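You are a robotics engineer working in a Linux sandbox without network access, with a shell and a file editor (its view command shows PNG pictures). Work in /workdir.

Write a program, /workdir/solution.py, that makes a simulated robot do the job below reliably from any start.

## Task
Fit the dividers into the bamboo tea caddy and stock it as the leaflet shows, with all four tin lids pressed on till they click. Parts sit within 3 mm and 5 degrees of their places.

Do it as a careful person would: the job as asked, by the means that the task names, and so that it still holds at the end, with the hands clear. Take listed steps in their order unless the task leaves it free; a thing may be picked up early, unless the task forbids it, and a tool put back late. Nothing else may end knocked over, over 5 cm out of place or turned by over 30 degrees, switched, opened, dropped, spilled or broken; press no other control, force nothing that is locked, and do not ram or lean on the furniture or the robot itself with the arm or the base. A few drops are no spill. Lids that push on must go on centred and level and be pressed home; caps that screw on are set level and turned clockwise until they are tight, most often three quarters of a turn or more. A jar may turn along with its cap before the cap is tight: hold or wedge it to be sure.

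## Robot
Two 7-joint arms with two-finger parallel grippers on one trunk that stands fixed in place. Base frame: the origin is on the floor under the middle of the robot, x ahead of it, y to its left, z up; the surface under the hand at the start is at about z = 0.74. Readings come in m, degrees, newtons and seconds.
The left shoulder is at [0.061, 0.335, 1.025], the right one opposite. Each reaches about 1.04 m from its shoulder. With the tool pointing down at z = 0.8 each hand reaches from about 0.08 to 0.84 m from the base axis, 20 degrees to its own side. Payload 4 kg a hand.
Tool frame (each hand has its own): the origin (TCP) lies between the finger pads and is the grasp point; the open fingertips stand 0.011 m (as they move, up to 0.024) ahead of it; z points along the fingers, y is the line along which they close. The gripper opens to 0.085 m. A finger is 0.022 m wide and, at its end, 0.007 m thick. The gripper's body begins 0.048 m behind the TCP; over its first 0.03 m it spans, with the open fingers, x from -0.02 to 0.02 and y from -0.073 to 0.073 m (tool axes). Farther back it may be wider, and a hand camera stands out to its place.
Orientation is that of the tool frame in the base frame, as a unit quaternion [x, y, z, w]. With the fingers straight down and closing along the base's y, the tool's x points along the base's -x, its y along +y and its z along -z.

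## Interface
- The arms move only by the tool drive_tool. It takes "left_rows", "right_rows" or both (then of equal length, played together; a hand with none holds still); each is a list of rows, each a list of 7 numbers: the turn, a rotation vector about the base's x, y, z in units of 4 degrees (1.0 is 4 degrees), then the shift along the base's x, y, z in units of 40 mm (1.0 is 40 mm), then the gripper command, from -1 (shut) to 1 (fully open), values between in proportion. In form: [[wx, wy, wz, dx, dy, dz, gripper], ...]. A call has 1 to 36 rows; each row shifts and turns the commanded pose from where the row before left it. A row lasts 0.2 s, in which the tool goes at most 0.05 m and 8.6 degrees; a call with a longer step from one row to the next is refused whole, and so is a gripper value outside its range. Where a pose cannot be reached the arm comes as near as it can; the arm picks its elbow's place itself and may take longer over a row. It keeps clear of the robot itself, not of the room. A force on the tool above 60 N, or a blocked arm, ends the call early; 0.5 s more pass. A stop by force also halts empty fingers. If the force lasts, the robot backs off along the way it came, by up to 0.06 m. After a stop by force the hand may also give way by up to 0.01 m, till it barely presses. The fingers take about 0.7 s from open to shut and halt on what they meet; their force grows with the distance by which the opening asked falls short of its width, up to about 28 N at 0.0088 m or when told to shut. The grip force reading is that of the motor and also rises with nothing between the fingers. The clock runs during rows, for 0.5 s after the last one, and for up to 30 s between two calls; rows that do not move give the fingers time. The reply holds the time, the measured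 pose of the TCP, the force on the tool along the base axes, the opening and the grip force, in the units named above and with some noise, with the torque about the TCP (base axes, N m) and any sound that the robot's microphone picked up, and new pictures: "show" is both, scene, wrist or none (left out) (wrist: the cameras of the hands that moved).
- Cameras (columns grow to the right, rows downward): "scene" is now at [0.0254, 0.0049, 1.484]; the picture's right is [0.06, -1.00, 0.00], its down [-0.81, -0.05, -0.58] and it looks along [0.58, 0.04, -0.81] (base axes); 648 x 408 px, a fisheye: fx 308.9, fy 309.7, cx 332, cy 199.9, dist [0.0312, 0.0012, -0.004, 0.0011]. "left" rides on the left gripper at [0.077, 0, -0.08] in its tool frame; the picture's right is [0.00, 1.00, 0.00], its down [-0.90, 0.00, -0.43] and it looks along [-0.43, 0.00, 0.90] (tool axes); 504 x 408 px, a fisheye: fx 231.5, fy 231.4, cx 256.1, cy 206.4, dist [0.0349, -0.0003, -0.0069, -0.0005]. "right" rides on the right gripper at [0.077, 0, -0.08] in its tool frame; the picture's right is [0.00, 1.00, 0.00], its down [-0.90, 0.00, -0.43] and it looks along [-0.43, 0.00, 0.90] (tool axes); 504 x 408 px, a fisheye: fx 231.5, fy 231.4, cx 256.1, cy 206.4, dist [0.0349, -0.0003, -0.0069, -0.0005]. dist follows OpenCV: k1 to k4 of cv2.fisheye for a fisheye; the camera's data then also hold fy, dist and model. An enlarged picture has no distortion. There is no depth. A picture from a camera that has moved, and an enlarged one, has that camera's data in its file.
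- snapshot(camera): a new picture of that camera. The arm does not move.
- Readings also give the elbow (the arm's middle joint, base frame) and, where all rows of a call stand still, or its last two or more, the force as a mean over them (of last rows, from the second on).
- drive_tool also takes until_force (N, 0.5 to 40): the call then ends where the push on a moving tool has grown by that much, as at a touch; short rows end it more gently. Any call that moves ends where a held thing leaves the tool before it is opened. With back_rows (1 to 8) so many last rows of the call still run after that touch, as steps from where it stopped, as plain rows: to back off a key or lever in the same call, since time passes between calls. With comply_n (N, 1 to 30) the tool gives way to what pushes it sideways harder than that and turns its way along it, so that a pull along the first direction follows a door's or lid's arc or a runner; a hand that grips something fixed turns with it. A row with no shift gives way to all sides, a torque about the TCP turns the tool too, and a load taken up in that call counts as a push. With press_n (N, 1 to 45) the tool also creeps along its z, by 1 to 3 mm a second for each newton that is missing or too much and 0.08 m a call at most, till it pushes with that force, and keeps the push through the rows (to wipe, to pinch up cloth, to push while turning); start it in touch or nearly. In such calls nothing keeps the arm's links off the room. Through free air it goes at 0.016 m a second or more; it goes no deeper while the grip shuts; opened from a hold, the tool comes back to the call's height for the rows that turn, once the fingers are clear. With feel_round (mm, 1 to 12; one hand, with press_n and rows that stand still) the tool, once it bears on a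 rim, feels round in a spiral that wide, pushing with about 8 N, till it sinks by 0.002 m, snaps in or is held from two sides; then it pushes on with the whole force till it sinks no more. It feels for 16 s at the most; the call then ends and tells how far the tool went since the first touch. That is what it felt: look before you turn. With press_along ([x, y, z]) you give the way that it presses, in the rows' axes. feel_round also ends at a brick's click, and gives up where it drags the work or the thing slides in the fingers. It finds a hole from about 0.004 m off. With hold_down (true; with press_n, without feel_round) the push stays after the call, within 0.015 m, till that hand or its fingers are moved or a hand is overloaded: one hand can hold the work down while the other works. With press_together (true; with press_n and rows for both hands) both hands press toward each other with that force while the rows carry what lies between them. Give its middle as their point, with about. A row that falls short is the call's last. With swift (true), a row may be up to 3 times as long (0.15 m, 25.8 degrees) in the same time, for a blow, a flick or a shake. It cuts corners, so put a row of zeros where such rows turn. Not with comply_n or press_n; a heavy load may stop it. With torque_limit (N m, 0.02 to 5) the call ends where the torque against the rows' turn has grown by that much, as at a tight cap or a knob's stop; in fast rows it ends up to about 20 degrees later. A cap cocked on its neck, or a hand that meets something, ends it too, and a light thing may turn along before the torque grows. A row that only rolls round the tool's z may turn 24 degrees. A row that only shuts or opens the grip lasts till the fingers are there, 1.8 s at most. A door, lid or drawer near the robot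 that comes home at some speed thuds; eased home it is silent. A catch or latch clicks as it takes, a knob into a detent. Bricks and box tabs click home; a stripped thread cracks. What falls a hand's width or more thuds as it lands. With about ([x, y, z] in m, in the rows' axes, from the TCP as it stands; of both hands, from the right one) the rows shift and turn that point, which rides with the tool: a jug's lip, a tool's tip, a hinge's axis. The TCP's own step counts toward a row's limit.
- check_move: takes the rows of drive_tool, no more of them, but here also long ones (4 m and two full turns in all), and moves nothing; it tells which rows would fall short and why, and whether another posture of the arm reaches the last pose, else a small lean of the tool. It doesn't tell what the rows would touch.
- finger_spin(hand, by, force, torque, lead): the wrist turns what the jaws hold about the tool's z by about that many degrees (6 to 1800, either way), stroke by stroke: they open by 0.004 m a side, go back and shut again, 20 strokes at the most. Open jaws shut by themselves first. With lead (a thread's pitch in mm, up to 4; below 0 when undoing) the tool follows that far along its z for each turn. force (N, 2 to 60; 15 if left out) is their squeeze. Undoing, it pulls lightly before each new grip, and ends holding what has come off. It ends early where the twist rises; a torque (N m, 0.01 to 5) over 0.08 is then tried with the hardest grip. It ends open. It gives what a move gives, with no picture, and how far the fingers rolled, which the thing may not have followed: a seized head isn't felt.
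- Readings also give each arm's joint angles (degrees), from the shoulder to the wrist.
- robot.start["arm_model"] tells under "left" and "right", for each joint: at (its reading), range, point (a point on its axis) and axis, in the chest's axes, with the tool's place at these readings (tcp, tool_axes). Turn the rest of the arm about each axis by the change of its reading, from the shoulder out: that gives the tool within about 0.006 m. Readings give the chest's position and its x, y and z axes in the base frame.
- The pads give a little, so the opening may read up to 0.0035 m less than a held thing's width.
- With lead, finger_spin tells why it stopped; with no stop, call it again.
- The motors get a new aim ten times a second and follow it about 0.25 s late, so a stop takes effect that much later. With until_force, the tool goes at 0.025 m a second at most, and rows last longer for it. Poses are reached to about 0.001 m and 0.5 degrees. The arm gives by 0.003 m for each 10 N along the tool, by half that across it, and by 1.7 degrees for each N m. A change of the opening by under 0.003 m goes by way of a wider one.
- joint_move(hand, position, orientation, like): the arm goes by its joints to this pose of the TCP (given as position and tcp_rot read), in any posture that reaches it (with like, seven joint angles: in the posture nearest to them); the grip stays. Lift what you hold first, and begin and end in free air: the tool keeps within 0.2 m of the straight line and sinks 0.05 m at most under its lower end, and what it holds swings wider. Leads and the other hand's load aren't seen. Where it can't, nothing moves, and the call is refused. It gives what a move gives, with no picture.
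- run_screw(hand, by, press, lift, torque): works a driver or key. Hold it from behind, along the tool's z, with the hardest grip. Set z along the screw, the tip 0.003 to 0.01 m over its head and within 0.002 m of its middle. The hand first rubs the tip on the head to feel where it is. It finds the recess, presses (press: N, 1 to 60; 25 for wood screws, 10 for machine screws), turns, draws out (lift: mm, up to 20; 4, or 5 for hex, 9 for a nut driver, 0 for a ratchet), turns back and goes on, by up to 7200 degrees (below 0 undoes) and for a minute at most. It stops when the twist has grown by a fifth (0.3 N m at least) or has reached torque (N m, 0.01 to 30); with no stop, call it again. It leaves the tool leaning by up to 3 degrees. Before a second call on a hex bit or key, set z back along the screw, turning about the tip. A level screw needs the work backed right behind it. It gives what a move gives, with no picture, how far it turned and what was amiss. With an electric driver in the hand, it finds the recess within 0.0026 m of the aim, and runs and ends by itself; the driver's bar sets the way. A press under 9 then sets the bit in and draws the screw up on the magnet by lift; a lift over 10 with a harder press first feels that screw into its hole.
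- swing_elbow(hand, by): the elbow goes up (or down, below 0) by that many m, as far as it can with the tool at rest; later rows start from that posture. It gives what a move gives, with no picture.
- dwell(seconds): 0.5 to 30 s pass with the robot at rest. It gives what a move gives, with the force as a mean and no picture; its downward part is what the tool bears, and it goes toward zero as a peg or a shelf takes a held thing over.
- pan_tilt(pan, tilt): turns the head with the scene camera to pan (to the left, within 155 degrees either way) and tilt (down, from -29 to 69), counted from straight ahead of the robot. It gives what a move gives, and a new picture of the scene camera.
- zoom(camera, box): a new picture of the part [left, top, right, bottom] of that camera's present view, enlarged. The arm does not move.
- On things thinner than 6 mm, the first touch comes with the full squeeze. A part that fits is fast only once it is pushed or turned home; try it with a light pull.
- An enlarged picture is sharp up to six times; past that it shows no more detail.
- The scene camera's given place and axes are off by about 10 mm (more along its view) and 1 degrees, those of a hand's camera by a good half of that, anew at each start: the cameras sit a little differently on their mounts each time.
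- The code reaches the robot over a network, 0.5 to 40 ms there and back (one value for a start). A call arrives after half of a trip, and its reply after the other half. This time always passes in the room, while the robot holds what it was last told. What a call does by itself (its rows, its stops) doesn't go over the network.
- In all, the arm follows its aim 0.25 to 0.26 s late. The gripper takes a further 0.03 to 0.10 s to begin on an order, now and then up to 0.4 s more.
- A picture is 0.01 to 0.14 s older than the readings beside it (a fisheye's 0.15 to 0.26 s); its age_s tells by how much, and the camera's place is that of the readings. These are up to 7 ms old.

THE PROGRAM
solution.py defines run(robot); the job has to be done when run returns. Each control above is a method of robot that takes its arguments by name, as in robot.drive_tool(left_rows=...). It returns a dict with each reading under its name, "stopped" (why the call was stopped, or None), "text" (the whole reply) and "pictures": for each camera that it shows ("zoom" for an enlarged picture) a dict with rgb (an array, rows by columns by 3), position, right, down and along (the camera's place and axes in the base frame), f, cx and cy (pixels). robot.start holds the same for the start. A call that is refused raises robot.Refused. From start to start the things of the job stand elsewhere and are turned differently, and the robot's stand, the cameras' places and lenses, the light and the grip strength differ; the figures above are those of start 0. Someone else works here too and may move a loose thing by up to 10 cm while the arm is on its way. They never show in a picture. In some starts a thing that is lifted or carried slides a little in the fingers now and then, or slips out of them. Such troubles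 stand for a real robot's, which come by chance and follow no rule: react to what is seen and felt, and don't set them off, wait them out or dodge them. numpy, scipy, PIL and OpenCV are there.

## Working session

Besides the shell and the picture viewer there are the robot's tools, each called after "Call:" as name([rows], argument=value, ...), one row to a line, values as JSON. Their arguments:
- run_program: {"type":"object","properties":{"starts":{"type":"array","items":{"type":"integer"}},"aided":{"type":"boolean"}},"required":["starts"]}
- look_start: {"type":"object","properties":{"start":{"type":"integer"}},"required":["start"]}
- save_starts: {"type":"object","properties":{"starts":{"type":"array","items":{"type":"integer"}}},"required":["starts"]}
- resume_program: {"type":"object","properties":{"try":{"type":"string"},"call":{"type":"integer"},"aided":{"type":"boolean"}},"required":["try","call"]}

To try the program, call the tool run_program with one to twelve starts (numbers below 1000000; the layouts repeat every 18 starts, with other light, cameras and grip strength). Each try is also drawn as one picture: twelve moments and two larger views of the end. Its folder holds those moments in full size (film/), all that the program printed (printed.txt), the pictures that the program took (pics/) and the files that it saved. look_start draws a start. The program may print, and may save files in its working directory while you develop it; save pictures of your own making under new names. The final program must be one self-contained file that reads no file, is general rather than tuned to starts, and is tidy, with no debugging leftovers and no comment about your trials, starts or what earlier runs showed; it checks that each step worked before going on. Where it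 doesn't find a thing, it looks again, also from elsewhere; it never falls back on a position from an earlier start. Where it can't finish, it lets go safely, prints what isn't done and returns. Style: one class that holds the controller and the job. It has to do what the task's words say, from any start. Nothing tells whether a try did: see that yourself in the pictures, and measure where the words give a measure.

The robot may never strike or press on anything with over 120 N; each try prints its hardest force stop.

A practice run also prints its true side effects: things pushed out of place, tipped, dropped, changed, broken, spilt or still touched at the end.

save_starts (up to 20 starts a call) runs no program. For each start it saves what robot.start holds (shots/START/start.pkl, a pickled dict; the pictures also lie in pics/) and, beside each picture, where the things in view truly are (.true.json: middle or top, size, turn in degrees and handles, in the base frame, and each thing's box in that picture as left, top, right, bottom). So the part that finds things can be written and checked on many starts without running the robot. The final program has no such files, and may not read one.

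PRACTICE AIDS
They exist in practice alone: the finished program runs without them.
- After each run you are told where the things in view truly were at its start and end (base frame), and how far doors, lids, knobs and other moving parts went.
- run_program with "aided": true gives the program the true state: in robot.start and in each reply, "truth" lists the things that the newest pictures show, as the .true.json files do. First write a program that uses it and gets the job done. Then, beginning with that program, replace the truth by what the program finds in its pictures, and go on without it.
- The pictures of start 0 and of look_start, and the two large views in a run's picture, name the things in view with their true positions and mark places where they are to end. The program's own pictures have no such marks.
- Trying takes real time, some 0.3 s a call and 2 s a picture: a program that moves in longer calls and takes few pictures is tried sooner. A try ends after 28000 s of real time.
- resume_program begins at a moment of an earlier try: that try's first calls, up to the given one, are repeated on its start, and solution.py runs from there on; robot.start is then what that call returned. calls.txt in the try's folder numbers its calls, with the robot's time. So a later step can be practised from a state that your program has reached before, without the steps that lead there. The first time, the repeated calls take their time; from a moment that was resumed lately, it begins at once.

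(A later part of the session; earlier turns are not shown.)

```bash
cd /workdir && sed -n 420,880p main.py
```

```text
# The leaflet's steps in their order: the part, what takes it, and where. The caddy's x points at its ring.
CELLS = PITCH * np.array([-1.5, -.5, .5, 1.5])
TINS = [f'{colour} tin' for colour in ('black', 'blue', 'orange', 'pink')]
PACKETS = [f'{colour} packet' for colour in ('red', 'green', 'yellow', 'purple')]
STEPS = [('long divider', 'caddy', frame([0, 0, FLOOR])),
         *[('short divider', 'caddy', frame([x, 0, FLOOR], 90)) for x in (-PITCH, 0, PITCH)],
         *[(name, 'caddy', frame([x, -PITCH / 2, FLOOR])) for name, x in zip(TINS, CELLS)],
         *[('lid', name, frame([0, 0, LID_SEAT])) for name in TINS],
         *[(name, 'caddy', frame([x, PITCH / 2, FLOOR])) for name, x in zip(PACKETS, CELLS)],
         ('stirrer pot', 'caddy', frame([RING, 0, FLOOR]))]


def new_thing(name, F=None):
    """F is where it stands. Once it is in the caddy, place is where it sits there and goal where it belongs."""
    return NS(name=name, kind=KINDS[name], F=F, place=None, goal=None, grips=0)


# ---------------------------------------------------------------- pictures

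def project(view, points, camera=None):
    """The pixels at which points show in a view, or would with its camera in another frame."""
    F = view.F if camera is None else camera
    v = (points - F[:3, 3]) @ F[:3, :3]
    if view.dist is None:
        return v[..., :2] / np.maximum(v[..., 2:], 1e-3) * view.f + view.c
    r = np.hypot(v[..., 0], v[..., 1]) + 1e-12
    angle = np.arctan2(r, v[..., 2])
    bent = angle * np.polyval([*view.dist[::-1], 1], np.minimum(angle ** 2, 2))
    return v[..., :2] * (bent / r)[..., None] * view.f + view.c


def sample(image, pixels):
    grid = pixels.reshape(len(pixels), -1, 2).astype(np.float32)
    values = cv2.remap(image, grid, None, cv2.INTER_LINEAR, borderMode=cv2.BORDER_REPLICATE)
    return values.reshape(*pixels.shape[:-1], -1)


def visible(view, points, solids, margin):
    """Which points lie in the picture, hidden neither by the fingers nor by the solids."""
    pixels = project(view, points)
    seen = (pixels > 5).all(1) & (pixels < np.array(view.rgb.shape[1::-1]) - 6).all(1)
    if view.dist is not None:
        seen &= np.hypot(*(pixels - view.c).T) < 1.06 * view.f[0]
    for F, solid, grow in [(*s, 0) for s in view.fingers] + [(*s, margin) for s in solids]:
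        into = inverse(F)
        eye = apply(into, view.F[:3, 3])
        ray = apply(into, points[seen]) - eye + 1e-9
        a, b = ((solid.middle + s * (solid.half + grow) - eye) / ray for s in (1, -1))
        enter, leave = np.minimum(a, b).max(1), np.maximum(a, b).min(1)
        seen[seen] = (enter > leave) | (enter > 1) | (leave < 0)
    return seen


def trace(view, wire, F, spread, solids, margin):
    """Where a wire's edges should show in a view, and how each of the six small steps shifts them."""
    points, along, face, other = placed(wire, F).swapaxes(0, 1)
    eye = view.F[:3, 3] - points
    keep = ((face * eye).sum(1) > 0) != ((other * eye).sum(1) > 0)
    facing = keep.sum()
    keep[keep] = visible(view, points[keep], solids, margin)
    if keep.sum() < 8:
        return None
    local, pixels = wire[keep, 0], project(view, points[keep])
    tangent = project(view, points[keep] + along[keep] * 1e-4) - pixels
    tangent /= np.linalg.norm(tangent, axis=1, keepdims=True) + 1e-12
    normal = tangent[:, ::-1] * [1, -1]
    shifts = [((project(view, apply(F @ nudge(step / 100), local)) - pixels) * normal).sum(1) * 100
              for step in np.diag(spread)]
    return NS(view=view, local=local, pixels=pixels, tangent=tangent, normal=normal, shifts=np.stack(shifts, 1),
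              share=len(local) / facing)


def contrast(track, reach):
    """The strength of an edge across each traced point, at every half pixel out to the reach."""
    across = np.arange(-2 * reach - 2, 2 * reach + 3)[:, None, None] / 2
    beside = np.array([[-1.5], [0], [1.5]])
    pixels = track.pixels[:, None, None] + across * track.normal[:, None, None] + beside * track.tangent[:, None, None]
    colours = sample(track.view.rgb, pixels).mean(2)
    return np.linalg.norm(colours[:, 4:] - colours[:, :-4], axis=2)


def nearest_edges(strength, guess):
    """For each point, the offset in pixels of the edge nearest to the guess, and its weight."""
    offsets = (np.arange(strength.shape[1]) - strength.shape[1] // 2) / 2
    inner = strength[:, 1:-1]
    peak = (inner >= strength[:, 2:]) & (inner > strength[:, :-2])
    i = (peak * inner * np.exp(-((offsets[1:-1] - guess[:, None]) / 2.1) ** 2)).argmax(1)
    k = np.arange(len(strength))
    a, b, c = strength[k, i], strength[k, i + 1], strength[k, i + 2]
    found = offsets[i + 1] + np.clip((a - c) / np.minimum(a - 2 * b + c, -1e-6) / 4, -.5, .5)
    return found, peak[k, i] * b ** 2 / (b ** 2 + 150) / (1 + ((found - guess) / .6) ** 2)


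def best_step(strength, shifts, reach):
    """A coarse-to-fine random search for the step that lays most points on edges."""
    random = np.random.default_rng(0)
    every = len(strength) // 400 + 1
    gain, shifts = strength[::every] / (strength[::every] + 20), shifts[::every]
    pool = np.zeros((1, 6))
    for scale, count in ((1.2, 4000), (.5, 2000), (.25, 1500), (.12, 1000), (.06, 600), (.03, 600)):
        blurred = gaussian_filter1d(gain, np.clip(scale * reach / 4, .5, 4), axis=1)
        pool = np.vstack([pool, random.choice(pool, count) + scale * random.normal(size=(count, 6)) * shifts.any(0)])
        index = np.clip(2 * (pool @ shifts.T + reach) + .5, 0, 4 * reach).astype(int)
        score = blurred[np.arange(len(gain)), index].mean(1) - .002 * (pool ** 2).sum(1)
        pool = pool[np.argsort(-score)[:25]]
    return pool[0]


def fit(wire, F, views, spread, solids=(), margin=.002):
    """Lays a wire on the edges in the views. The spread is how far off F may be, as a step of nudge."""
    spread, total = np.array(spread, float), np.zeros(6)
    for stage in range(3):
        tracks = [t for t in (trace(v, wire, F, spread, list(solids), margin) for v in views) if t]
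        if not tracks:
            return NS(F=F, quality=0., count=0, tracks=[])
        shifts = np.vstack([t.shifts for t in tracks])
        reach = 5 if stage else int(np.clip(3 * np.linalg.norm(shifts, axis=1).max(), 5, 70))
        strength = np.vstack([contrast(t, reach) for t in tracks])
        step = np.zeros(6) if stage else best_step(strength, shifts, reach)
        for _ in range(4):
            found, weight = nearest_edges(strength, shifts @ step)
            weighted = shifts.T * weight
            step = np.linalg.solve(weighted @ shifts + np.eye(6), weighted @ found - total)
        total += step
        F = F @ nudge(step * spread)
    cuts = np.cumsum([len(t.local) for t in tracks])[:-1]
    for t, offset, w in zip(tracks, np.split(found, cuts), np.split(weight, cuts)):
        t.found, t.weight = t.pixels + offset[:, None] * t.normal, w
    return NS(F=F, quality=weight.mean(), count=len(weight), tracks=tracks)


def gains_for(views):
    """The gains that undo a camera's exposure and colour cast. Floor and fingers, the dark things, are a warm grey."""
    pixels = np.vstack([v.raw[::2, ::2].reshape(-1, 3) for v in views]).astype(np.float32)
    dark = pixels[(pixels.min(1) > 15) & (pixels.max(1) < 110)]
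    return (1.06, 1, .9) / np.median(dark / dark[:, 1:2], axis=0) * 190 / np.percentile(pixels[:, 1], 85)


def develop(view, gains):
    view.rgb = np.minimum(view.raw * gains, 255).astype(np.float32)
    return view


def likeness(hsv, colour):
    """How near each pixel comes to a colour, from 0 to 1."""
    hue, tolerance, s0, s1, v0, v1 = colour
    h, s, v = np.moveaxis(hsv, -1, 0)
    off = np.maximum((abs(wrap(h - hue)) - tolerance) / 8, np.maximum.reduce([s0 - s, s - s1, v0 - v, v - v1]) / .1)
    return np.clip(1 - off, 0, 1)


def agreement(cues, F, views, solids):
    """How well the colours in the views suit the cues of a thing at F, from 0 to 1; one half if none is seen."""
    matches = []
    for c in cues:
        points, _, face, _ = placed(c.wire, F).swapaxes(0, 1)
        total, count = 0., 1e-4
        for view in views if c.colour else ():
            eye = view.F[:3, 3] - points
            seen = visible(view, points, solids, 0) & ((face * eye).sum(1) > .5 * np.linalg.norm(eye, axis=1))
            hsv = cv2.cvtColor(sample(view.rgb, project(view, points)[None]) / 255, cv2.COLOR_RGB2HSV)[0]
            total, count = total + c.sign * (likeness(hsv, c.colour) - .5) @ seen, count + seen.sum()
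        if count > 1:
            matches.append(.55 + .9 * total / count)
    return np.prod(matches) ** (1 / len(matches)) if matches else .5


def level_grid(area, z, cell):
    y, x = np.mgrid[area[1]:area[3]:cell, area[0]:area[2]:cell]
    return np.dstack([x, y, np.full_like(x, z)])


def from_above(view, grid, solids):
    """A view redrawn on a level grid: each cell's weight, its colour, and its edge as a doubled angle."""
    coarse = grid[1::3, 1::3]
    eye = view.F[:3, 3] - coarse
    weight = np.clip(eye[..., 2] / np.linalg.norm(eye, axis=2) - .3, 0, 1) ** 3
    weight[weight > 0] *= visible(view, coarse[weight > 0], solids, .006)
    rgb = sample(view.rgb, project(view, grid))
    gx, gy = cv2.Scharr(rgb, -1, 1, 0) / 16, cv2.Scharr(rgb, -1, 0, 1) / 16
    edge = np.dstack([(gx * gx - gy * gy).sum(2), 2 * (gx * gy).sum(2)])
    weight = cv2.resize(weight.astype(np.float32), grid.shape[1::-1], interpolation=cv2.INTER_NEAREST_EXACT)
    return NS(weight=weight[..., None], hsv=cv2.cvtColor(rgb / 255, cv2.COLOR_RGB2HSV),
              edge=edge / (np.linalg.norm(edge, axis=2, keepdims=True) + 600))


def evidence(cues, views, area, z, solids, cell):
    """Yields each cue with a level map of what speaks for it in all the views. What is hidden counts one half."""
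    for height in {c.wire[0, 0, 2] for c in cues}:
        level = [c for c in cues if c.wire[0, 0, 2] == height]
        grid, total, sums = level_grid(area, z + height, cell), 1e-4, [0.] * len(level)
        for view in views:
            seen = from_above(view, grid, solids)
            total = total + seen.weight
            for i, c in enumerate(level):
                match = c.sign * (likeness(seen.hsv, c.colour)[..., None] - .5) if c.colour else seen.edge
                sums[i] += seen.weight * match
        for c, summed in zip(level, sums):
            yield c, .5 + summed / total if c.colour else np.dstack([.5e-4 / total, summed / total])


def search(kind, views, area, z, solids=(), cell=.002, yaws=None, count=1):
    """The likeliest places of a kind of thing in an area, best first."""
    maps = list(evidence(kind.cues, views, area, z, list(solids), cell))
    size = max(np.hypot(*c.wire[:, 0, :2].T).max() for c in kind.cues)
    r, best, best_yaw = int(size / cell) + 2, 0., 0.
    for yaw in np.arange(0, max(kind.turn, 1), np.degrees(1.5 * cell / size)) if yaws is None else yaws:
        score = 1.
        for c, layers in maps:
            at = np.round(apply(frame(yaw=yaw), c.wire[:, 0]) / cell).astype(int) + r
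            tx, ty, _ = apply(frame(yaw=yaw), c.wire[:, 1]).T
            match = 0.
            for layer, value in zip(cv2.split(layers), (1., ty * ty - tx * tx, -2 * tx * ty)):
                kernel = np.zeros((2 * r + 1, 2 * r + 1), np.float32)
                np.add.at(kernel, (at[:, 1], at[:, 0]), value / len(at))
                match = match + cv2.filter2D(layer, -1, kernel, borderType=cv2.BORDER_CONSTANT)
            score = score * np.maximum(match, 0)
        best, best_yaw = np.maximum(best, score), np.where(score > best, yaw, best_yaw)
    places, grid = [], level_grid(area, z, cell)
    for _ in range(count):
        peak = np.unravel_index(best.argmax(), best.shape)
        places.append(NS(score=best[peak] ** (1 / len(maps)), F=frame(grid[peak], best_yaw[peak])))
        best[np.linalg.norm(grid - grid[peak], axis=2) < .025] = 0
    return places


def around(F, radius):
    x, y = F[:2, 3]
    return x - radius, y - radius, x + radius, y + radius


def overlaps(kind, F, solids):
    """Whether a part at F would reach well into one of the solids."""
    points = apply(F @ kind.rest, np.vstack([skin(s, .005) for s in kind.upright.solids]))
    return any(distance(points, G, solid).min() < -.005 for G, solid in solids)


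def grasp_of(kind, lean, offset=0., cant=0.):
    """The hand's frame in the frame of a thing that it grips from above."""
    slope, middle = np.sin(np.radians(lean)), kind.height / 2
    tip = [offset + .008 * slope, 0, middle - kind.depth + .011 * abs(slope)]
    return frame(middle * UP, roll=cant) @ frame(tip, pitch=-lean) @ frame(fingertip(kind.width) * UP)


def askew(kind, F, goal):
    """How far a thing at F is turned from the nearest pose in which it looks as it does at the goal."""
    return wrap(yaw_of(F) - yaw_of(goal), kind.turn) if kind.turn else 0.


def turns_of(kind):
    """The turns about its upright axis at which a thing can be gripped."""
    return np.arange(0, 360, min(kind.turn, 180) or 15)


# ---------------------------------------------------------------- the job

class TeaCaddyJob:
    """A step that fails raises RuntimeError and is tried again; a thing that is nowhere raises LookupError."""

    CLEAR = .145              # over the table: what moves above this passes over everything but the leaflet
    RISE = .052               # straight travel that frees a part from the caddy, or the fingers from a part
    ALLOWED = .002            # a part that is farther off its place is centred again
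    BACK = .09                # how far from a part the hand that takes it over has its first look
    TABLE_AREA = (.2, -.74, 1.1, .84)

    def __init__(self, robot):
        self.robot = robot
        self.now = robot.start
        self.mount = {camera: np.eye(4) for camera in ('left', 'right', 'scene')}
        self.gap = {hand: OPEN for hand in SHOULDER}
        self.gains, self.aim, self.parked = {}, {}, set()
        self.table = TABLE
        self.daring = 0        # from 0 to 3: how steep and tight a grip may be, raised while a part cannot be gripped
        self.things, self.tried = [], []
        self.caddy = self.held = self.lost = None

    # ------------------------------------------------------------ moving

    def pose(self, hand):
        F = frame(self.now[hand + '_position'])
        F[:3, :3] = Rotation.from_quat(self.now[hand + '_tcp_rot']).as_matrix()
        return F @ TOOL

    def station(self, hand):
        return station_of(hand, self.aim[hand])

    def drive(self, hand, stations, rest=0, **options):
        """Sends one row for each station, and rows of rest after them. False if the move was cut short."""
        grip, rows, aims = 2 * self.gap[hand] / OPEN - 1, [], [self.aim[hand]]
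        for station in stations:
            aim, goal = aims[-1].copy(), hand_frame(station)
            shift = np.round(goal[:3, 3] - aim[:3, 3], 4)
            turn = np.round(Rotation.from_matrix(goal[:3, :3] @ aim[:3, :3].T).as_rotvec(degrees=True), 1)
            aim[:3, 3] += shift
            aim[:3, :3] = Rotation.from_rotvec(turn, degrees=True).as_matrix() @ aim[:3, :3]
            aims.append(aim)
            rows.append([*turn / 4, *shift / .04, grip])
        rows += [[0, 0, 0, 0, 0, 0, grip]] * rest
        self.parked.discard(hand)
        for first in range(0, len(rows), 36):
            self.now = self.robot.drive_tool(**{hand + '_rows': rows[first:first + 36]}, **options)
            self.aim[hand], pose, stop = aims[min(first + 36, len(stations))], self.pose(hand), self.now['stopped']
            if stop and 'now the measured one' in stop:
                self.aim[hand] = pose
            elif stop:
                self.aim[hand] = min(aims, key=lambda aim: np.linalg.norm((aim - pose)[:3, 3]))
                self.aim[hand][2, 3] = pose[2, 3]
            self.check_grip()
            if stop:
                return False
        return True

    def check_grip(self):
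        """Notes a held part as lost once the fingers have closed farther than it allows."""
        held = self.held
        if held and self.now[held.hand + '_finger_gap'] < held.least_gap:
            held.thing.F = self.pose(held.hand) @ held.F
            self.lost, self.held = held.thing, None
            raise RuntimeError(f'the {held.thing.name} slipped out of the fingers')

    def move(self, hand, way, step=.04, rest=0):
        """Moves through free air, by way of the stations. At rest, a miss beyond the usual scatter is allowed for."""
        if not self.drive(hand, paced([self.station(hand), *way], step, eased=True), rest):
            raise RuntimeError(f"the {hand} hand was stopped on its way: {self.now['stopped']}")
        miss = inverse(self.aim[hand]) @ self.pose(hand)
        shift, turn = miss[:3, 3] * 1000, Rotation.from_matrix(miss[:3, :3]).as_rotvec(degrees=True)
        if np.linalg.norm(shift) > 20:
            self.aim[hand] = self.pose(hand)
            raise RuntimeError(f'the {hand} hand fell short')
        if rest:
            self.aim[hand] = self.aim[hand] @ nudge(np.r_[shift - shift.clip(-1, 1), turn - turn.clip(-.45, .45)])

    def feel(self, hand, way, force, step=.004):
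        """Moves slowly and stops at a touch. True if nothing was touched."""
        return self.drive(hand, paced([self.station(hand), *way], step), until_force=force)

    def set_gap(self, hand, gap):
        self.gap[hand] = float(np.clip(gap, 0, OPEN))
        self.drive(hand, [], rest=4)

    def holds(self, hand):
        return self.held is not None and self.held.hand == hand

    def safe_height(self, hand):
        return self.table + self.CLEAR + (max(-self.held.F[2, 3], .025) if self.holds(hand) else .025)

    def rise(self, hand, rest=0):
        if self.station(hand)[2] < self.safe_height(hand) - .005:
            self.move(hand, column(hand, self.station(hand), self.safe_height(hand))[1:], .02, rest)

    def travel(self, hand, station, alone=True):
        """Goes to a station, in a natural posture if the hand is empty. If alone, the other arm is parked first."""
        if alone:
            self.park(OTHER[hand])
        if not self.holds(hand) and self.wound_up(hand, 55):
            self.park(hand)
        direct = hand not in self.parked
        self.cross(hand, station)
        if direct and not self.holds(hand) and self.wound_up(hand, 80):
            self.park(hand)
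            self.cross(hand, station)

    def cross(self, hand, station):
        """Goes to a station high over the table and round the leaflet."""
        self.rise(hand)
        start, points = self.station(hand), hand_skin(self.gap[hand])
        if self.holds(hand):
            points = np.vstack([points, self.held.skin])
        for pull in (0, .06, .12, .2, .3):
            way = [blend(start, station, t, pull) for t in np.linspace(0, 1, 25)[1:]]
            if all(self.near_leaflet(s, points) < 2 for s in way[:-1]):
                return self.move(hand, way, rest=3)
        raise RuntimeError('the leaflet is in the way')

    def near_leaflet(self, station, points):
        return crowding(apply(hand_frame(station), points), self.solids(only='leaflet'))

    def wound_up(self, hand, limit):
        _, shoulder, upper_arm, _, forearm, wrist, _ = self.now[hand + '_joint angles']
        return abs(upper_arm) > limit or abs(forearm) > limit + 20 or shoulder < -10 or wrist < 5

    def park(self, hand):
        """Takes an empty hand out to its own side, and unwinds the arm there if its posture has drifted."""
        if hand in self.parked:
            return
        station = np.array([.3, .62 * SIDE[hand], 1.08, 50 * SIDE[hand], 0, 0])
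        if hand in self.aim:
            with suppress(RuntimeError):
                self.cross(hand, station)
        arrived = hand in self.aim and np.linalg.norm(self.pose(hand)[:3, 3] - station[:3]) < .02
        if not arrived or self.wound_up(hand, 25):
            for lean in (0, 45, 80):
                F = hand_frame(station) @ frame(HAND * UP, pitch=-lean) @ frame(-HAND * UP)
                place, turn = list(F[:3, 3]), list(Rotation.from_matrix((F @ TOOL)[:3, :3]).as_quat())
                with suppress(self.robot.Refused):
                    self.now = self.robot.joint_move(hand=hand, position=place, orientation=turn, like=POSTURE)
                    break
            self.aim[hand] = self.pose(hand)
            self.move(hand, [station])
        self.parked.add(hand)

    # ------------------------------------------------------------ seeing

    def look(self, camera):
        """A new view: the picture, the camera's lens and calibrated frame, and the fingers that hide part of it."""
        picture = self.robot.snapshot(camera=camera)['pictures'][camera]
        given = frame(picture['position'])
        given[:3, :3] = Rotation.from_matrix(np.c_[picture['right'], picture['down'], picture['along']]).as_matrix()
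        view = NS(camera=camera, raw=np.asarray(picture['rgb']), given=given, F=given @ self.mount[camera],
                  f=np.array([picture['f'], picture['fy']]), c=np.array([picture['cx'], picture['cy']]),
                  dist=picture['dist'], fingers=self.fingers_of(camera) if camera in SHOULDER else [])
        return develop(view, self.gains[camera] if camera in self.gains else gains_for([view]))

    def fingers_of(self, hand):
        return [(self.pose(hand), s) for s in fingers(max(self.now[hand + '_finger_gap'], 0))]

    def solids(self, *without, only=None):
        things = [t for t in self.things if only in (None, t.name) and not any(t is w for w in without)]
        return [(t.F, s) for t in things for s in t.kind.solids]

    def look_from(self, hand, station):
        """A picture from a station, or from as near to it as the arm and the leaflet allow."""
        station = within_reach(hand, station)
        station[0] += max(.25 - wrist_of(station)[0], 0)
        while self.near_leaflet(station, hand_skin(OPEN)):
            station[0] -= .03
        self.gap[hand] = OPEN
        self.travel(hand, station)
        return self.look(hand)

    def overview(self, hand, heading=0):
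        """Pictures straight down on this hand's half of the table."""
        return [self.look_from(hand, np.array([x, y * SIDE[hand], self.table + .31, heading, 25, 0]))
                for x, y in ((.36, .5), (.74, .48), (.74, .16), (.36, .16))]

    def views_round(self, F, hand=None):
        """Pictures of a place from five sides, with the nearer hand unless one is named."""
        middle, views = np.r_[F[:2, 3], self.table + RIM], []
        hand = hand or min(SHOULDER, key=lambda hand: np.linalg.norm(middle - SHOULDER[hand]))
        for turn, lean, span in ((-100, 5, .24), (-45, 25, .28), (0, 15, .2), (45, 0, .27), (100, 15, .23)):
            heading = bearing(hand, middle) + turn
            place = middle + apply(frame(yaw=heading, pitch=-lean), [span / 4 - .077, 0, span - .08])
            place[2] = max(place[2], self.table + self.CLEAR + .04)
            views.append(self.look_from(hand, np.r_[place, heading, lean, 0]))
        return views

    def calibrate(self, camera, views, fixed=None):
        """Finds how a camera sits on its mount from its pictures of the caddy's rim. Returns the caddy's frame."""
        kind = self.caddy.kind
        yaws = yaw_of(self.caddy.F) + np.arange(-8, 9, 2)
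        found = [search(kind, [v], around(self.caddy.F, .24), self.table, cell=.004, yaws=yaws)[0] for v in views]
        fits = [fit(kind.wire, f.F, [v], [4, 4, 8, .7, .7, 1.5]) for f, v in zip(found, views)]
        base = max(fits, key=lambda f: f.quality).F if fixed is None else fixed
        base, free = frame([*base[:2, 3], self.table], yaw_of(base)), float(fixed is None)
        x = np.zeros(10)        # the caddy's shift and turn, then the camera's step on its mount

        def caddy_at(x):
            return base @ nudge(free * np.r_[x[:3], 0, 0, x[3]])

        def errors(x):
            misses, good = [], .7 * max(f.quality for f in fits)
```

```bash
cd /workdir && sed -n 880,1240p main.py
```

```text
            misses, good = [], .7 * max(f.quality for f in fits)
            for t in (t for f in fits if f.quality > good for t in f.tracks):
                miss = project(t.view, apply(caddy_at(x), t.local), t.view.given @ nudge(x[4:])) - t.found
                misses.append((miss * t.normal).sum(1) * np.sqrt(t.weight))
            return np.concatenate([*misses, x / [100, 100, 3, 30, 30, 30, 30, 3, 3, 3]])

        for scale in (2, .3, .3):
            x = least_squares(errors, x, loss='cauchy', f_scale=scale).x
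            residue = np.median(abs(errors(x)))
            self.mount[camera] = nudge(x[4:])
            for v in views:
                v.F = v.given @ self.mount[camera]
            fits = [fit(kind.wire, caddy_at(x), [v], [1.5, 1.5, 1.5, .2, .2, .3]) for v in views]
        F = caddy_at(x)
        if residue > .3 or min(f.quality for f in fits) < .3 or abs(F[2, 3] - TABLE) > .015:
            raise RuntimeError(f'the {camera} camera does not see the caddy in one place')
        return max((F, F @ HALF_TURN), key=lambda G: fit(kind.ring, G, views, [.5, .5, 1, 0, 0, 0]).quality)

    def scan(self, name, area, least, **options):
        """Looks for a large thing with the scene camera, turning the head until it shows."""
        for pan, tilt in ((0, 48), (25, 55), (-25, 55), (0, 38)):
            self.robot.pan_tilt(pan=pan, tilt=tilt)
            self.robot.dwell(seconds=.5)
            found, = search(KINDS[name], [self.look('scene')], area, self.table, **options)
            if found.score > least:
                return new_thing(name, found.F)
        raise RuntimeError(f'the {name} is not to be seen')

    def find_leaflet(self):
        return self.scan('leaflet', (.4, -.7, 1.3, .7), .5, cell=.006, yaws=np.arange(-30, 31, 2))

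    def survey(self):
        """Calibrates the cameras on the empty caddy, then finds every part."""
        for hand in SHOULDER:
            self.park(hand)
        self.caddy = self.scan('caddy', self.TABLE_AREA, .62, cell=.004)
        self.things, views = [self.caddy, self.find_leaflet()], []
        for hand in SHOULDER:
            wide = self.overview(hand)
            self.gains[hand] = gains_for(wide)
            close = self.views_round(self.caddy.F, hand)
            self.caddy.F = self.calibrate(hand, close)
            self.table = self.caddy.F[2, 3]
            for v in wide:
                develop(v, self.gains[hand]).F = v.given @ self.mount[hand]
            views += wide + close
            self.park(hand)
        self.calibrate('scene', [self.look('scene')], fixed=self.caddy.F)
        self.things[1] = board = self.find_leaflet()
        board.F = fit(board.kind.wire, board.F, views, [12, 12, 0, 0, 0, 2]).F
        for name in sorted((step[0] for step in STEPS), key=list(KINDS).index):
            thing = new_thing(name)
            if not self.locate(thing, views, self.TABLE_AREA):
                self.seek(thing)
            self.things.append(thing)
        return True

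    def locate(self, thing, views, area):
        """Looks for a thing standing in an area and, if it is there, takes its place from the views."""
        kind, others, best = thing.kind, self.solids(thing), 0.
        cell, least = (.003, .72) if kind.family == 'divider' else (.002, .58)
        for place in search(kind, views, area, self.table + .002, others, cell, count=5):
            if place.score > least:
                result = fit(kind.wire, place.F, views, [2, 2, 2, 0, 0, 2 * bool(kind.turn)], others)
                if result.quality > .25 and place.score * result.quality > best:
                    thing.F, best = result.F, place.score * result.quality
        return best > 0

    def locate_fallen(self, thing, views, area, least):
        """Looks for a thing in an area, standing or lying, level or aslant, on the table or on top of other things."""
        others, best = self.solids(thing), least
        for kind in (thing.kind.upright, *thing.kind.upright.fallen):
            for height in (.002, .024, .046, .07):
                for place in search(kind, views, area, self.table + height, others, .003, count=4):
                    ends = (place.F, place.F @ HALF_TURN) if kind.turn == 360 else (place.F,)
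                    fits = [fit(kind.wire, F @ frame(roll=slant), views, kind.leeway, others, .005)
                            for F in ends for slant in kind.slants]
                    result = max(fits, key=lambda f: f.quality * agreement(kind.marks, f.F, views, others))
                    for share in (1, .5):
                        result = fit(kind.wire, result.F, views, kind.leeway * share, others, .005)
                    seen = min(sum(t.share for t in result.tracks) / 3, 1)
                    merit = result.quality * seen * agreement(kind.cues, result.F, views, others)
                    if merit > best and result.F[2, 3] > self.table - .006 and not overlaps(kind, result.F, others):
                        best, thing.kind, thing.F = merit, kind, result.F
        return best > least

    def seek(self, thing):
        """Finds a thing that is not in its place: round that place first, then all over the table from other sides."""
        for heading, least in ((0, .35), (35, .3), (-35, .18))[thing.F is None:]:
            if heading:
                views = self.overview('left', heading) + self.overview('right', -heading)
                if not self.locate_fallen(thing, views, self.TABLE_AREA, .15):
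                    continue
            for _ in range(2):
                before, views = thing.F, self.views_round(thing.F)
                if not self.locate_fallen(thing, views, around(before, .35), least):
                    break
                if apart(thing.F, before) < .08:
                    return self.follow_moved(views[2])
        raise LookupError(f'the {thing.name} is nowhere to be seen')

    def in_its_place(self, thing, view):
        """Whether the view shows a thing where it is believed to be; None if that place is hidden."""
        kind, others = thing.kind, self.solids(thing)
        outline = apply(thing.F, kind.cues[0].wire[:, 0])
        eye = view.F[:3, 3] - outline.mean(0)
        if eye[2] < .6 * np.linalg.norm(eye) or visible(view, outline, others, .006).mean() < .6:
            return None
        result = fit(kind.wire, thing.F, [view], [1, 1, 1, 0, 0, 1], others)
        if result.quality > .55 and apart(result.F, thing.F) < .005:
            return True
        area = around(thing.F, np.linalg.norm(outline - outline.mean(0), axis=1).max() + .03)
        places = search(kind, [view], area, thing.F[2, 3], others, yaws=[yaw_of(thing.F)], count=3)
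        return any(p.score > .55 and apart(p.F, thing.F) < .008 for p in places)

    def follow_moved(self, view):
        """Finds the loose parts again that the view no longer shows in their places. True if there were any."""
        moved = False
        for thing in self.loose():
            if self.in_its_place(thing, view) is False:
                before = thing.F
                if self.locate(thing, [view], around(before, .15 + thing.kind.solids[0].half[0])):
                    moved |= apart(thing.F, before) > .005 or abs(askew(thing.kind, thing.F, before)) > 5
        return moved

    def stocked(self):
        return [t for t in self.things if t.place is not None]

    def loose(self):
        """The parts that are neither in the caddy nor in a hand."""
        return [t for t in self.things[2:] if t.place is None and not (self.held and t is self.held.thing)]

    def fit_caddy(self, view, spread):
        """Lays the caddy's rim, together with the top edges of what is in it, on a view."""
        caddy = self.caddy
        wire = np.vstack([caddy.kind.wire, *[placed(t.kind.cues[0].wire, t.place) for t in self.stocked()]])
        return fit(wire, caddy.F, [view], [spread, spread, .7, .1, .1, spread / 3], self.solids(), margin=-.001)

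    def move_caddy(self, F):
        self.caddy.F = frame(F[:3, 3], yaw_of(F))
        for thing in self.stocked():
            thing.F = self.caddy.F @ thing.place

    def follow_caddy(self, *views):
        """Takes the caddy's place from the first view; the others help if it has to be searched for."""
        caddy, result = self.caddy, self.fit_caddy(views[0], 2)
        if result.quality < .35:
            before, others = caddy.F, self.solids(caddy, *self.stocked())
            yaws = yaw_of(before) + np.arange(-60, 61, 1.5)
            found, = search(caddy.kind, views, around(before, .3), self.table, others, .003, yaws)
            self.move_caddy(found.F)
            result = self.fit_caddy(views[0], 3)
            if result.quality < .35:
                self.move_caddy(before)
                raise RuntimeError('the caddy is not where it was')
        self.move_caddy(result.F)

    def watch(self, hand, F):
        """Posts the free hand beside the other one, where it sees a part on its way to F from the side."""
        posts, axis = [], np.outer(np.linspace(0, HAND, 8), UP)
        busy = np.vstack([apply(G, axis) for G in (self.pose(OTHER[hand]), F @ inverse(self.held.F))])
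        for angle in SIDE[hand] * np.arange(50, 181, 10):
            out = frame(yaw=angle)[:3, 0]
            for lean in (55, 45, 35):
                height = self.table + self.CLEAR + .26 - .004 * lean
                station = np.r_[F[:2, 3] + .26 * out[:2], height, angle - SIDE[hand] * 180, lean, 0]
                between = np.linalg.norm(apply(hand_frame(station), axis)[:, None] - busy, axis=2).min()
                near = self.near_leaflet(station, hand_skin(OPEN)) + max(.24 - between, 0) / .01
                posts.append((strain(hand, station) + near + 5 * (out @ F[:3, 0]) ** 2 - lean / 30, station))
        try:
            self.travel(hand, min(posts, key=lambda post: post[0])[1], alone=False)
        except RuntimeError:        # short of its post, the hand still sees enough
            if self.now['stopped'] or not self.held:
                raise

    def inspect(self, base):
        """Measures how the held part sits in the fingers and, in the same pictures, where its base is."""
        held, caddy, thing = self.held, self.caddy, self.held.thing
        views, pose = [self.look(held.hand)], self.pose(held.hand)
        thing.F = pose @ held.F
        if base:
            side = self.look(OTHER[held.hand])
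            side.fingers += views[0].fingers
            views.append(side)
            self.follow_caddy(*views)
            side.F = caddy.F @ inverse(self.fit_caddy(side, 1.5).F) @ side.F
        if base and base is not caddy:
            base.F = fit(base.kind.wire, base.F, views, [.7, .7, 0, 0, 0, 0], self.solids(base)).F
            base.place = inverse(caddy.F) @ base.F
        turn = .4 * bool(thing.kind.turn)
        fits = [fit(thing.kind.wire, pose @ F, views, [reach, .4, 1.5 * reach, .3, reach, turn], self.solids(thing))
                for F in (held.gripped, held.F) for reach in (1.5, 7)]
        thing.F = max(fits, key=lambda f: f.count * (f.quality - .3)).F
        held.F = inverse(pose) @ thing.F

    # ------------------------------------------------------------ planning

    def approach(self, kind, F, hand, grasp, room, solids):
        """The cheapest way for a hand to come down on a thing at F or to set it down there. Ways tried cost more."""
        own, best = hand_skin(kind.width, kind.width + room), NS(cost=np.inf)
        laden = np.vstack([own, apply(inverse(grasp), np.vstack([skin(s, .008) for s in kind.solids]))])
        solids = [(G, s) for G, s in solids if apart(G @ frame(s.middle), F) < .3 + np.hypot(*s.half[:2])]
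        top = self.table + self.CLEAR + max(grasp[2, 3], .025)
        for turn in turns_of(kind):
            station = station_of(hand, F @ frame(yaw=turn) @ grasp)
            cost = strain(hand, station + self.RISE * LIFT) + (station[5] / 25) ** 2
            cost += 2 * sum((abs(station - s) < [.02, .02, .02, 20, 15, 15]).all() for s in self.tried)
            if cost < best.cost:
                way, points = column(hand, station, top), apply(hand_frame(station), own)
                cost += strain(hand, way[-1]) / 4
                cost += crowding(points, solids, self.daring) if points[:, 2].min() > self.table - .004 else np.inf
            if cost < best.cost:
                drawn_in = [s for s in way if np.hypot(*(s - station)[:2]) > .002]
                cost += max([crowding(apply(hand_frame(s), laden), solids) for s in drawn_in], default=0)
            if cost < best.cost:
                best = NS(cost=cost, turn=turn, station=station)
        return best

    def meeting(self, giver, kind, hold, grasp):
        """The cheapest way for a hand that holds a lying thing to offer it to the other one. The two hands form a V."""
        own = [(np.eye(4), s) for s in HAND_BODY + fingers(kind.width + .015)]
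        taker, points, best = OTHER[giver], hand_skin(kind.upright.width, kind.upright.width + .02), NS(cost=np.inf)
        for turn in turns_of(kind.upright)[::1 if kind.upright.turn else 2]:
            way = [hold @ kind.rest @ frame(back * UP, turn) @ grasp for back in np.linspace(0, self.BACK, 4)]
            swept = np.vstack([apply(F, points) for F in (*way, frame(-.03 * UP) @ way[0])])
            near = crowding(swept, own)
            if near < best.cost:
                axis = way[0][:3, 2]
                up, across = (v / np.linalg.norm(v) for v in (UP + axis + 1e-6, SIDE[giver] * (UP - axis)))
                vee = np.eye(4)
                vee[:3, :3] = np.cross(across, up), across, up
                for yaw, roll in np.mgrid[-50:51:25, -15:16:15].reshape(2, -1).T:
                    F = frame([.5, 0, self.table + self.CLEAR + .07], yaw, -10, roll) @ vee
                    cost = near + (yaw / 60) ** 2 + strain(giver, station_of(giver, F))
                    cost += max(strain(taker, station_of(taker, F @ G)) for G in (way[0], way[-1]))
                    if cost < best.cost:
                        best = NS(cost=cost, turn=turn, station=station_of(giver, F))
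        return best

    def grasps(self, kind):
        """Every grasp on a kind of thing, with its cost."""
        leans = [lean for lean in kind.leans if lean <= 40 + 10 * self.daring]
        return [(grasp_of(kind, lean, offset, cant), (lean / 20) ** 2 + (offset / .04) ** 2 + (cant / 12) ** 2)
                for lean in leans for offset in kind.offsets for cant in kind.cants]

    def picks(self, thing, solids):
        """Every grip in which a thing can be taken from where it is."""
        for hand in SHOULDER:
            for grasp, cost in self.grasps(thing.kind):
                for room, penalty in zip(thing.kind.rooms[:2 + self.daring], (0, 1, 6)):
                    pick = self.approach(thing.kind, thing.F, hand, grasp, room, solids)
                    if pick.cost < np.inf:
                        yield NS(thing=thing, hand=hand, grasp=grasp, room=room, pick=pick, first=None, aside=None,
                                 cost=pick.cost + penalty + cost)
                        break

    def plans(self, thing, solids):
        """Every way to get a thing upright into a hand. One that has fallen is first picked up by the other hand."""
        picks = sorted(self.picks(thing, solids), key=lambda p: p.cost)
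        if thing.kind is thing.kind.upright:
            return picks
        plans = []
        for hand in SHOULDER:
            for first in [p for p in picks if p.hand != hand][:3]:
                hold = inverse(frame(yaw=first.pick.turn) @ first.grasp)
                for grasp, cost in self.grasps(thing.kind.upright):
                    cost += first.cost + self.meeting(first.hand, thing.kind, hold, grasp).cost
                    plans.append(NS(thing=thing, hand=hand, grasp=grasp, first=first, aside=None, cost=cost))
        return sorted(plans, key=lambda p: p.cost)

    def plan(self, thing, goal, *without):
        """The cheapest single move of a thing to a goal."""
        solids = self.solids(thing, *without)
        return self.cheapest(self.plans(thing, solids), goal, solids)

    def cheapest(self, plans, goal, solids):
        """The plan that costs least once the way to set the thing down at the goal is added."""
        best = NS(cost=np.inf)
        for plan in plans:
            if plan.cost < best.cost:
                put = self.approach(plan.thing.kind.upright, goal, plan.hand, plan.grasp, .012, solids)
                best = min(best, NS(**{**vars(plan), 'put': put, 'cost': plan.cost + put.cost}), key=lambda p: p.cost)
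        return best

    def bare_table(self, area):
        """A level grid over an area, and for each cell whether the scene camera sees a plain surface there."""
        for hand in SHOULDER:
            self.park(hand)
        grid = level_grid(area, self.table, .004)
        seen = from_above(self.look('scene'), grid, self.solids())
        return grid, (seen.weight[..., 0] > 0) & (np.linalg.norm(seen.edge, axis=2) < .4) & (seen.hsv[..., 2] > .4)

    def way_to_open_table(self, thing):
        """The short shift that leaves the least clutter round a fallen thing and, if it can, brings it nearer."""
        grid, bare = self.bare_table(around(thing.F, .22))
        F, solid = frame([*thing.F[:2, 3], self.table], yaw_of(thing.F)), thing.kind.solids[0]
        clutter = grid[~bare][distance(grid[~bare], F, solid) > .006]

        def cost(shift):
            moved = frame(shift) @ F
            return (distance(clutter, moved, solid) < .018).sum() + 300 * apart(moved, frame([.5, 0, 0]))

        return min((apply(frame(yaw=angle), .035 * EX) for angle in range(0, 360, 30)), key=cost)

    def bare_spots(self, kind):
        """Level, empty places on the table, those nearest to the middle of the robot's reach first."""
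        grid, bare = self.bare_table((.28, -.6, .86, .66))
        room = cv2.distanceTransform(np.pad(bare, 1).astype(np.uint8), cv2.DIST_L2, 5)[1:-1, 1:-1] * .004
        spots, size = [], max(s.half[:2].max() for s in kind.solids)
        for spot in sorted(grid[room > min(1.5 * size, size + .015) + .006], key=lambda p: np.hypot(p[0] - .5, p[1])):
            if all(np.linalg.norm(spot - other) > .04 for other in spots):
                spots.append(spot)
        return [frame(spot, yaw_of(self.caddy.F)) for spot in spots]

    def plan_aside(self, thing, worth):
        """The cheapest move of a thing to a bare spot; worth tells the cost of what follows, with the thing there."""
        solids, before, best, options = self.solids(thing), (thing.F, thing.kind), NS(cost=np.inf), 0
        plans = self.plans(thing, solids)
        for goal in self.bare_spots(thing.kind.upright) if plans else ():
            plan = self.cheapest(plans, goal, solids)
            if plan.cost < best.cost:
                thing.F, thing.kind = goal, thing.kind.upright
                plan.cost, plan.aside = plan.cost + worth(), goal
                thing.F, thing.kind = before
                best = min(best, plan, key=lambda p: p.cost)
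            options += best.cost < np.inf
            if options >= 6:
                break
        return best

    def ways_out(self, thing, solids):
        return min((p.cost for p in self.picks(thing, solids)), default=np.inf)

    def moves(self, parts, goal):
        """The moves that get one of the parts nearer to a goal, in the order in which they are preferred."""
        movable = [t for t in self.loose() if t.kind.family != 'divider']
        in_place = [(goal, s) for s in parts[0].kind.upright.solids]
        for other in movable:        # a part that this one would shut in is taken out first
            solids = self.solids(other)
            shut_in = other.name != parts[0].name and not any(self.picks(other, solids + in_place))
            if shut_in and any(self.picks(other, solids)):
                yield self.plan_aside(other, lambda: self.ways_out(other, solids + in_place))
        yield min((self.plan(thing, goal) for thing in parts), key=lambda p: p.cost)
        for thing in parts:          # a part that no grip takes all the way is set down in between
            if thing.kind.family != 'divider':
                yield self.plan_aside(thing, lambda: self.plan(thing, goal).cost)
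        for thing in parts:          # a neighbour of the part or of its goal that is in the way is set aside
            near = [t for t in movable if t is not thing and min(apart(t.F, thing.F), apart(t.F, goal)) < .22]
            for other in near:
                if self.plan(thing, goal, other).cost < np.inf:
                    yield self.plan_aside(other, lambda: self.plan(thing, goal).cost)
            for other in near:
                if self.ways_out(thing, self.solids(thing, other)) < self.ways_out(thing, self.solids(thing)):
                    yield self.plan_aside(other, lambda: self.ways_out(thing, self.solids(thing)))

    # ------------------------------------------------------------ handling

    def aim_at(self, plan, view):
        """Measures the thing of a plan anew. Returns its frame, turned to suit the grip, and how well it showed."""
        thing, kind = plan.thing, plan.thing.kind
        result = fit(kind.wire, thing.F, [view], [2, 2, 1, 0, 0, 1.5 * bool(kind.turn)], self.solids(thing))
```

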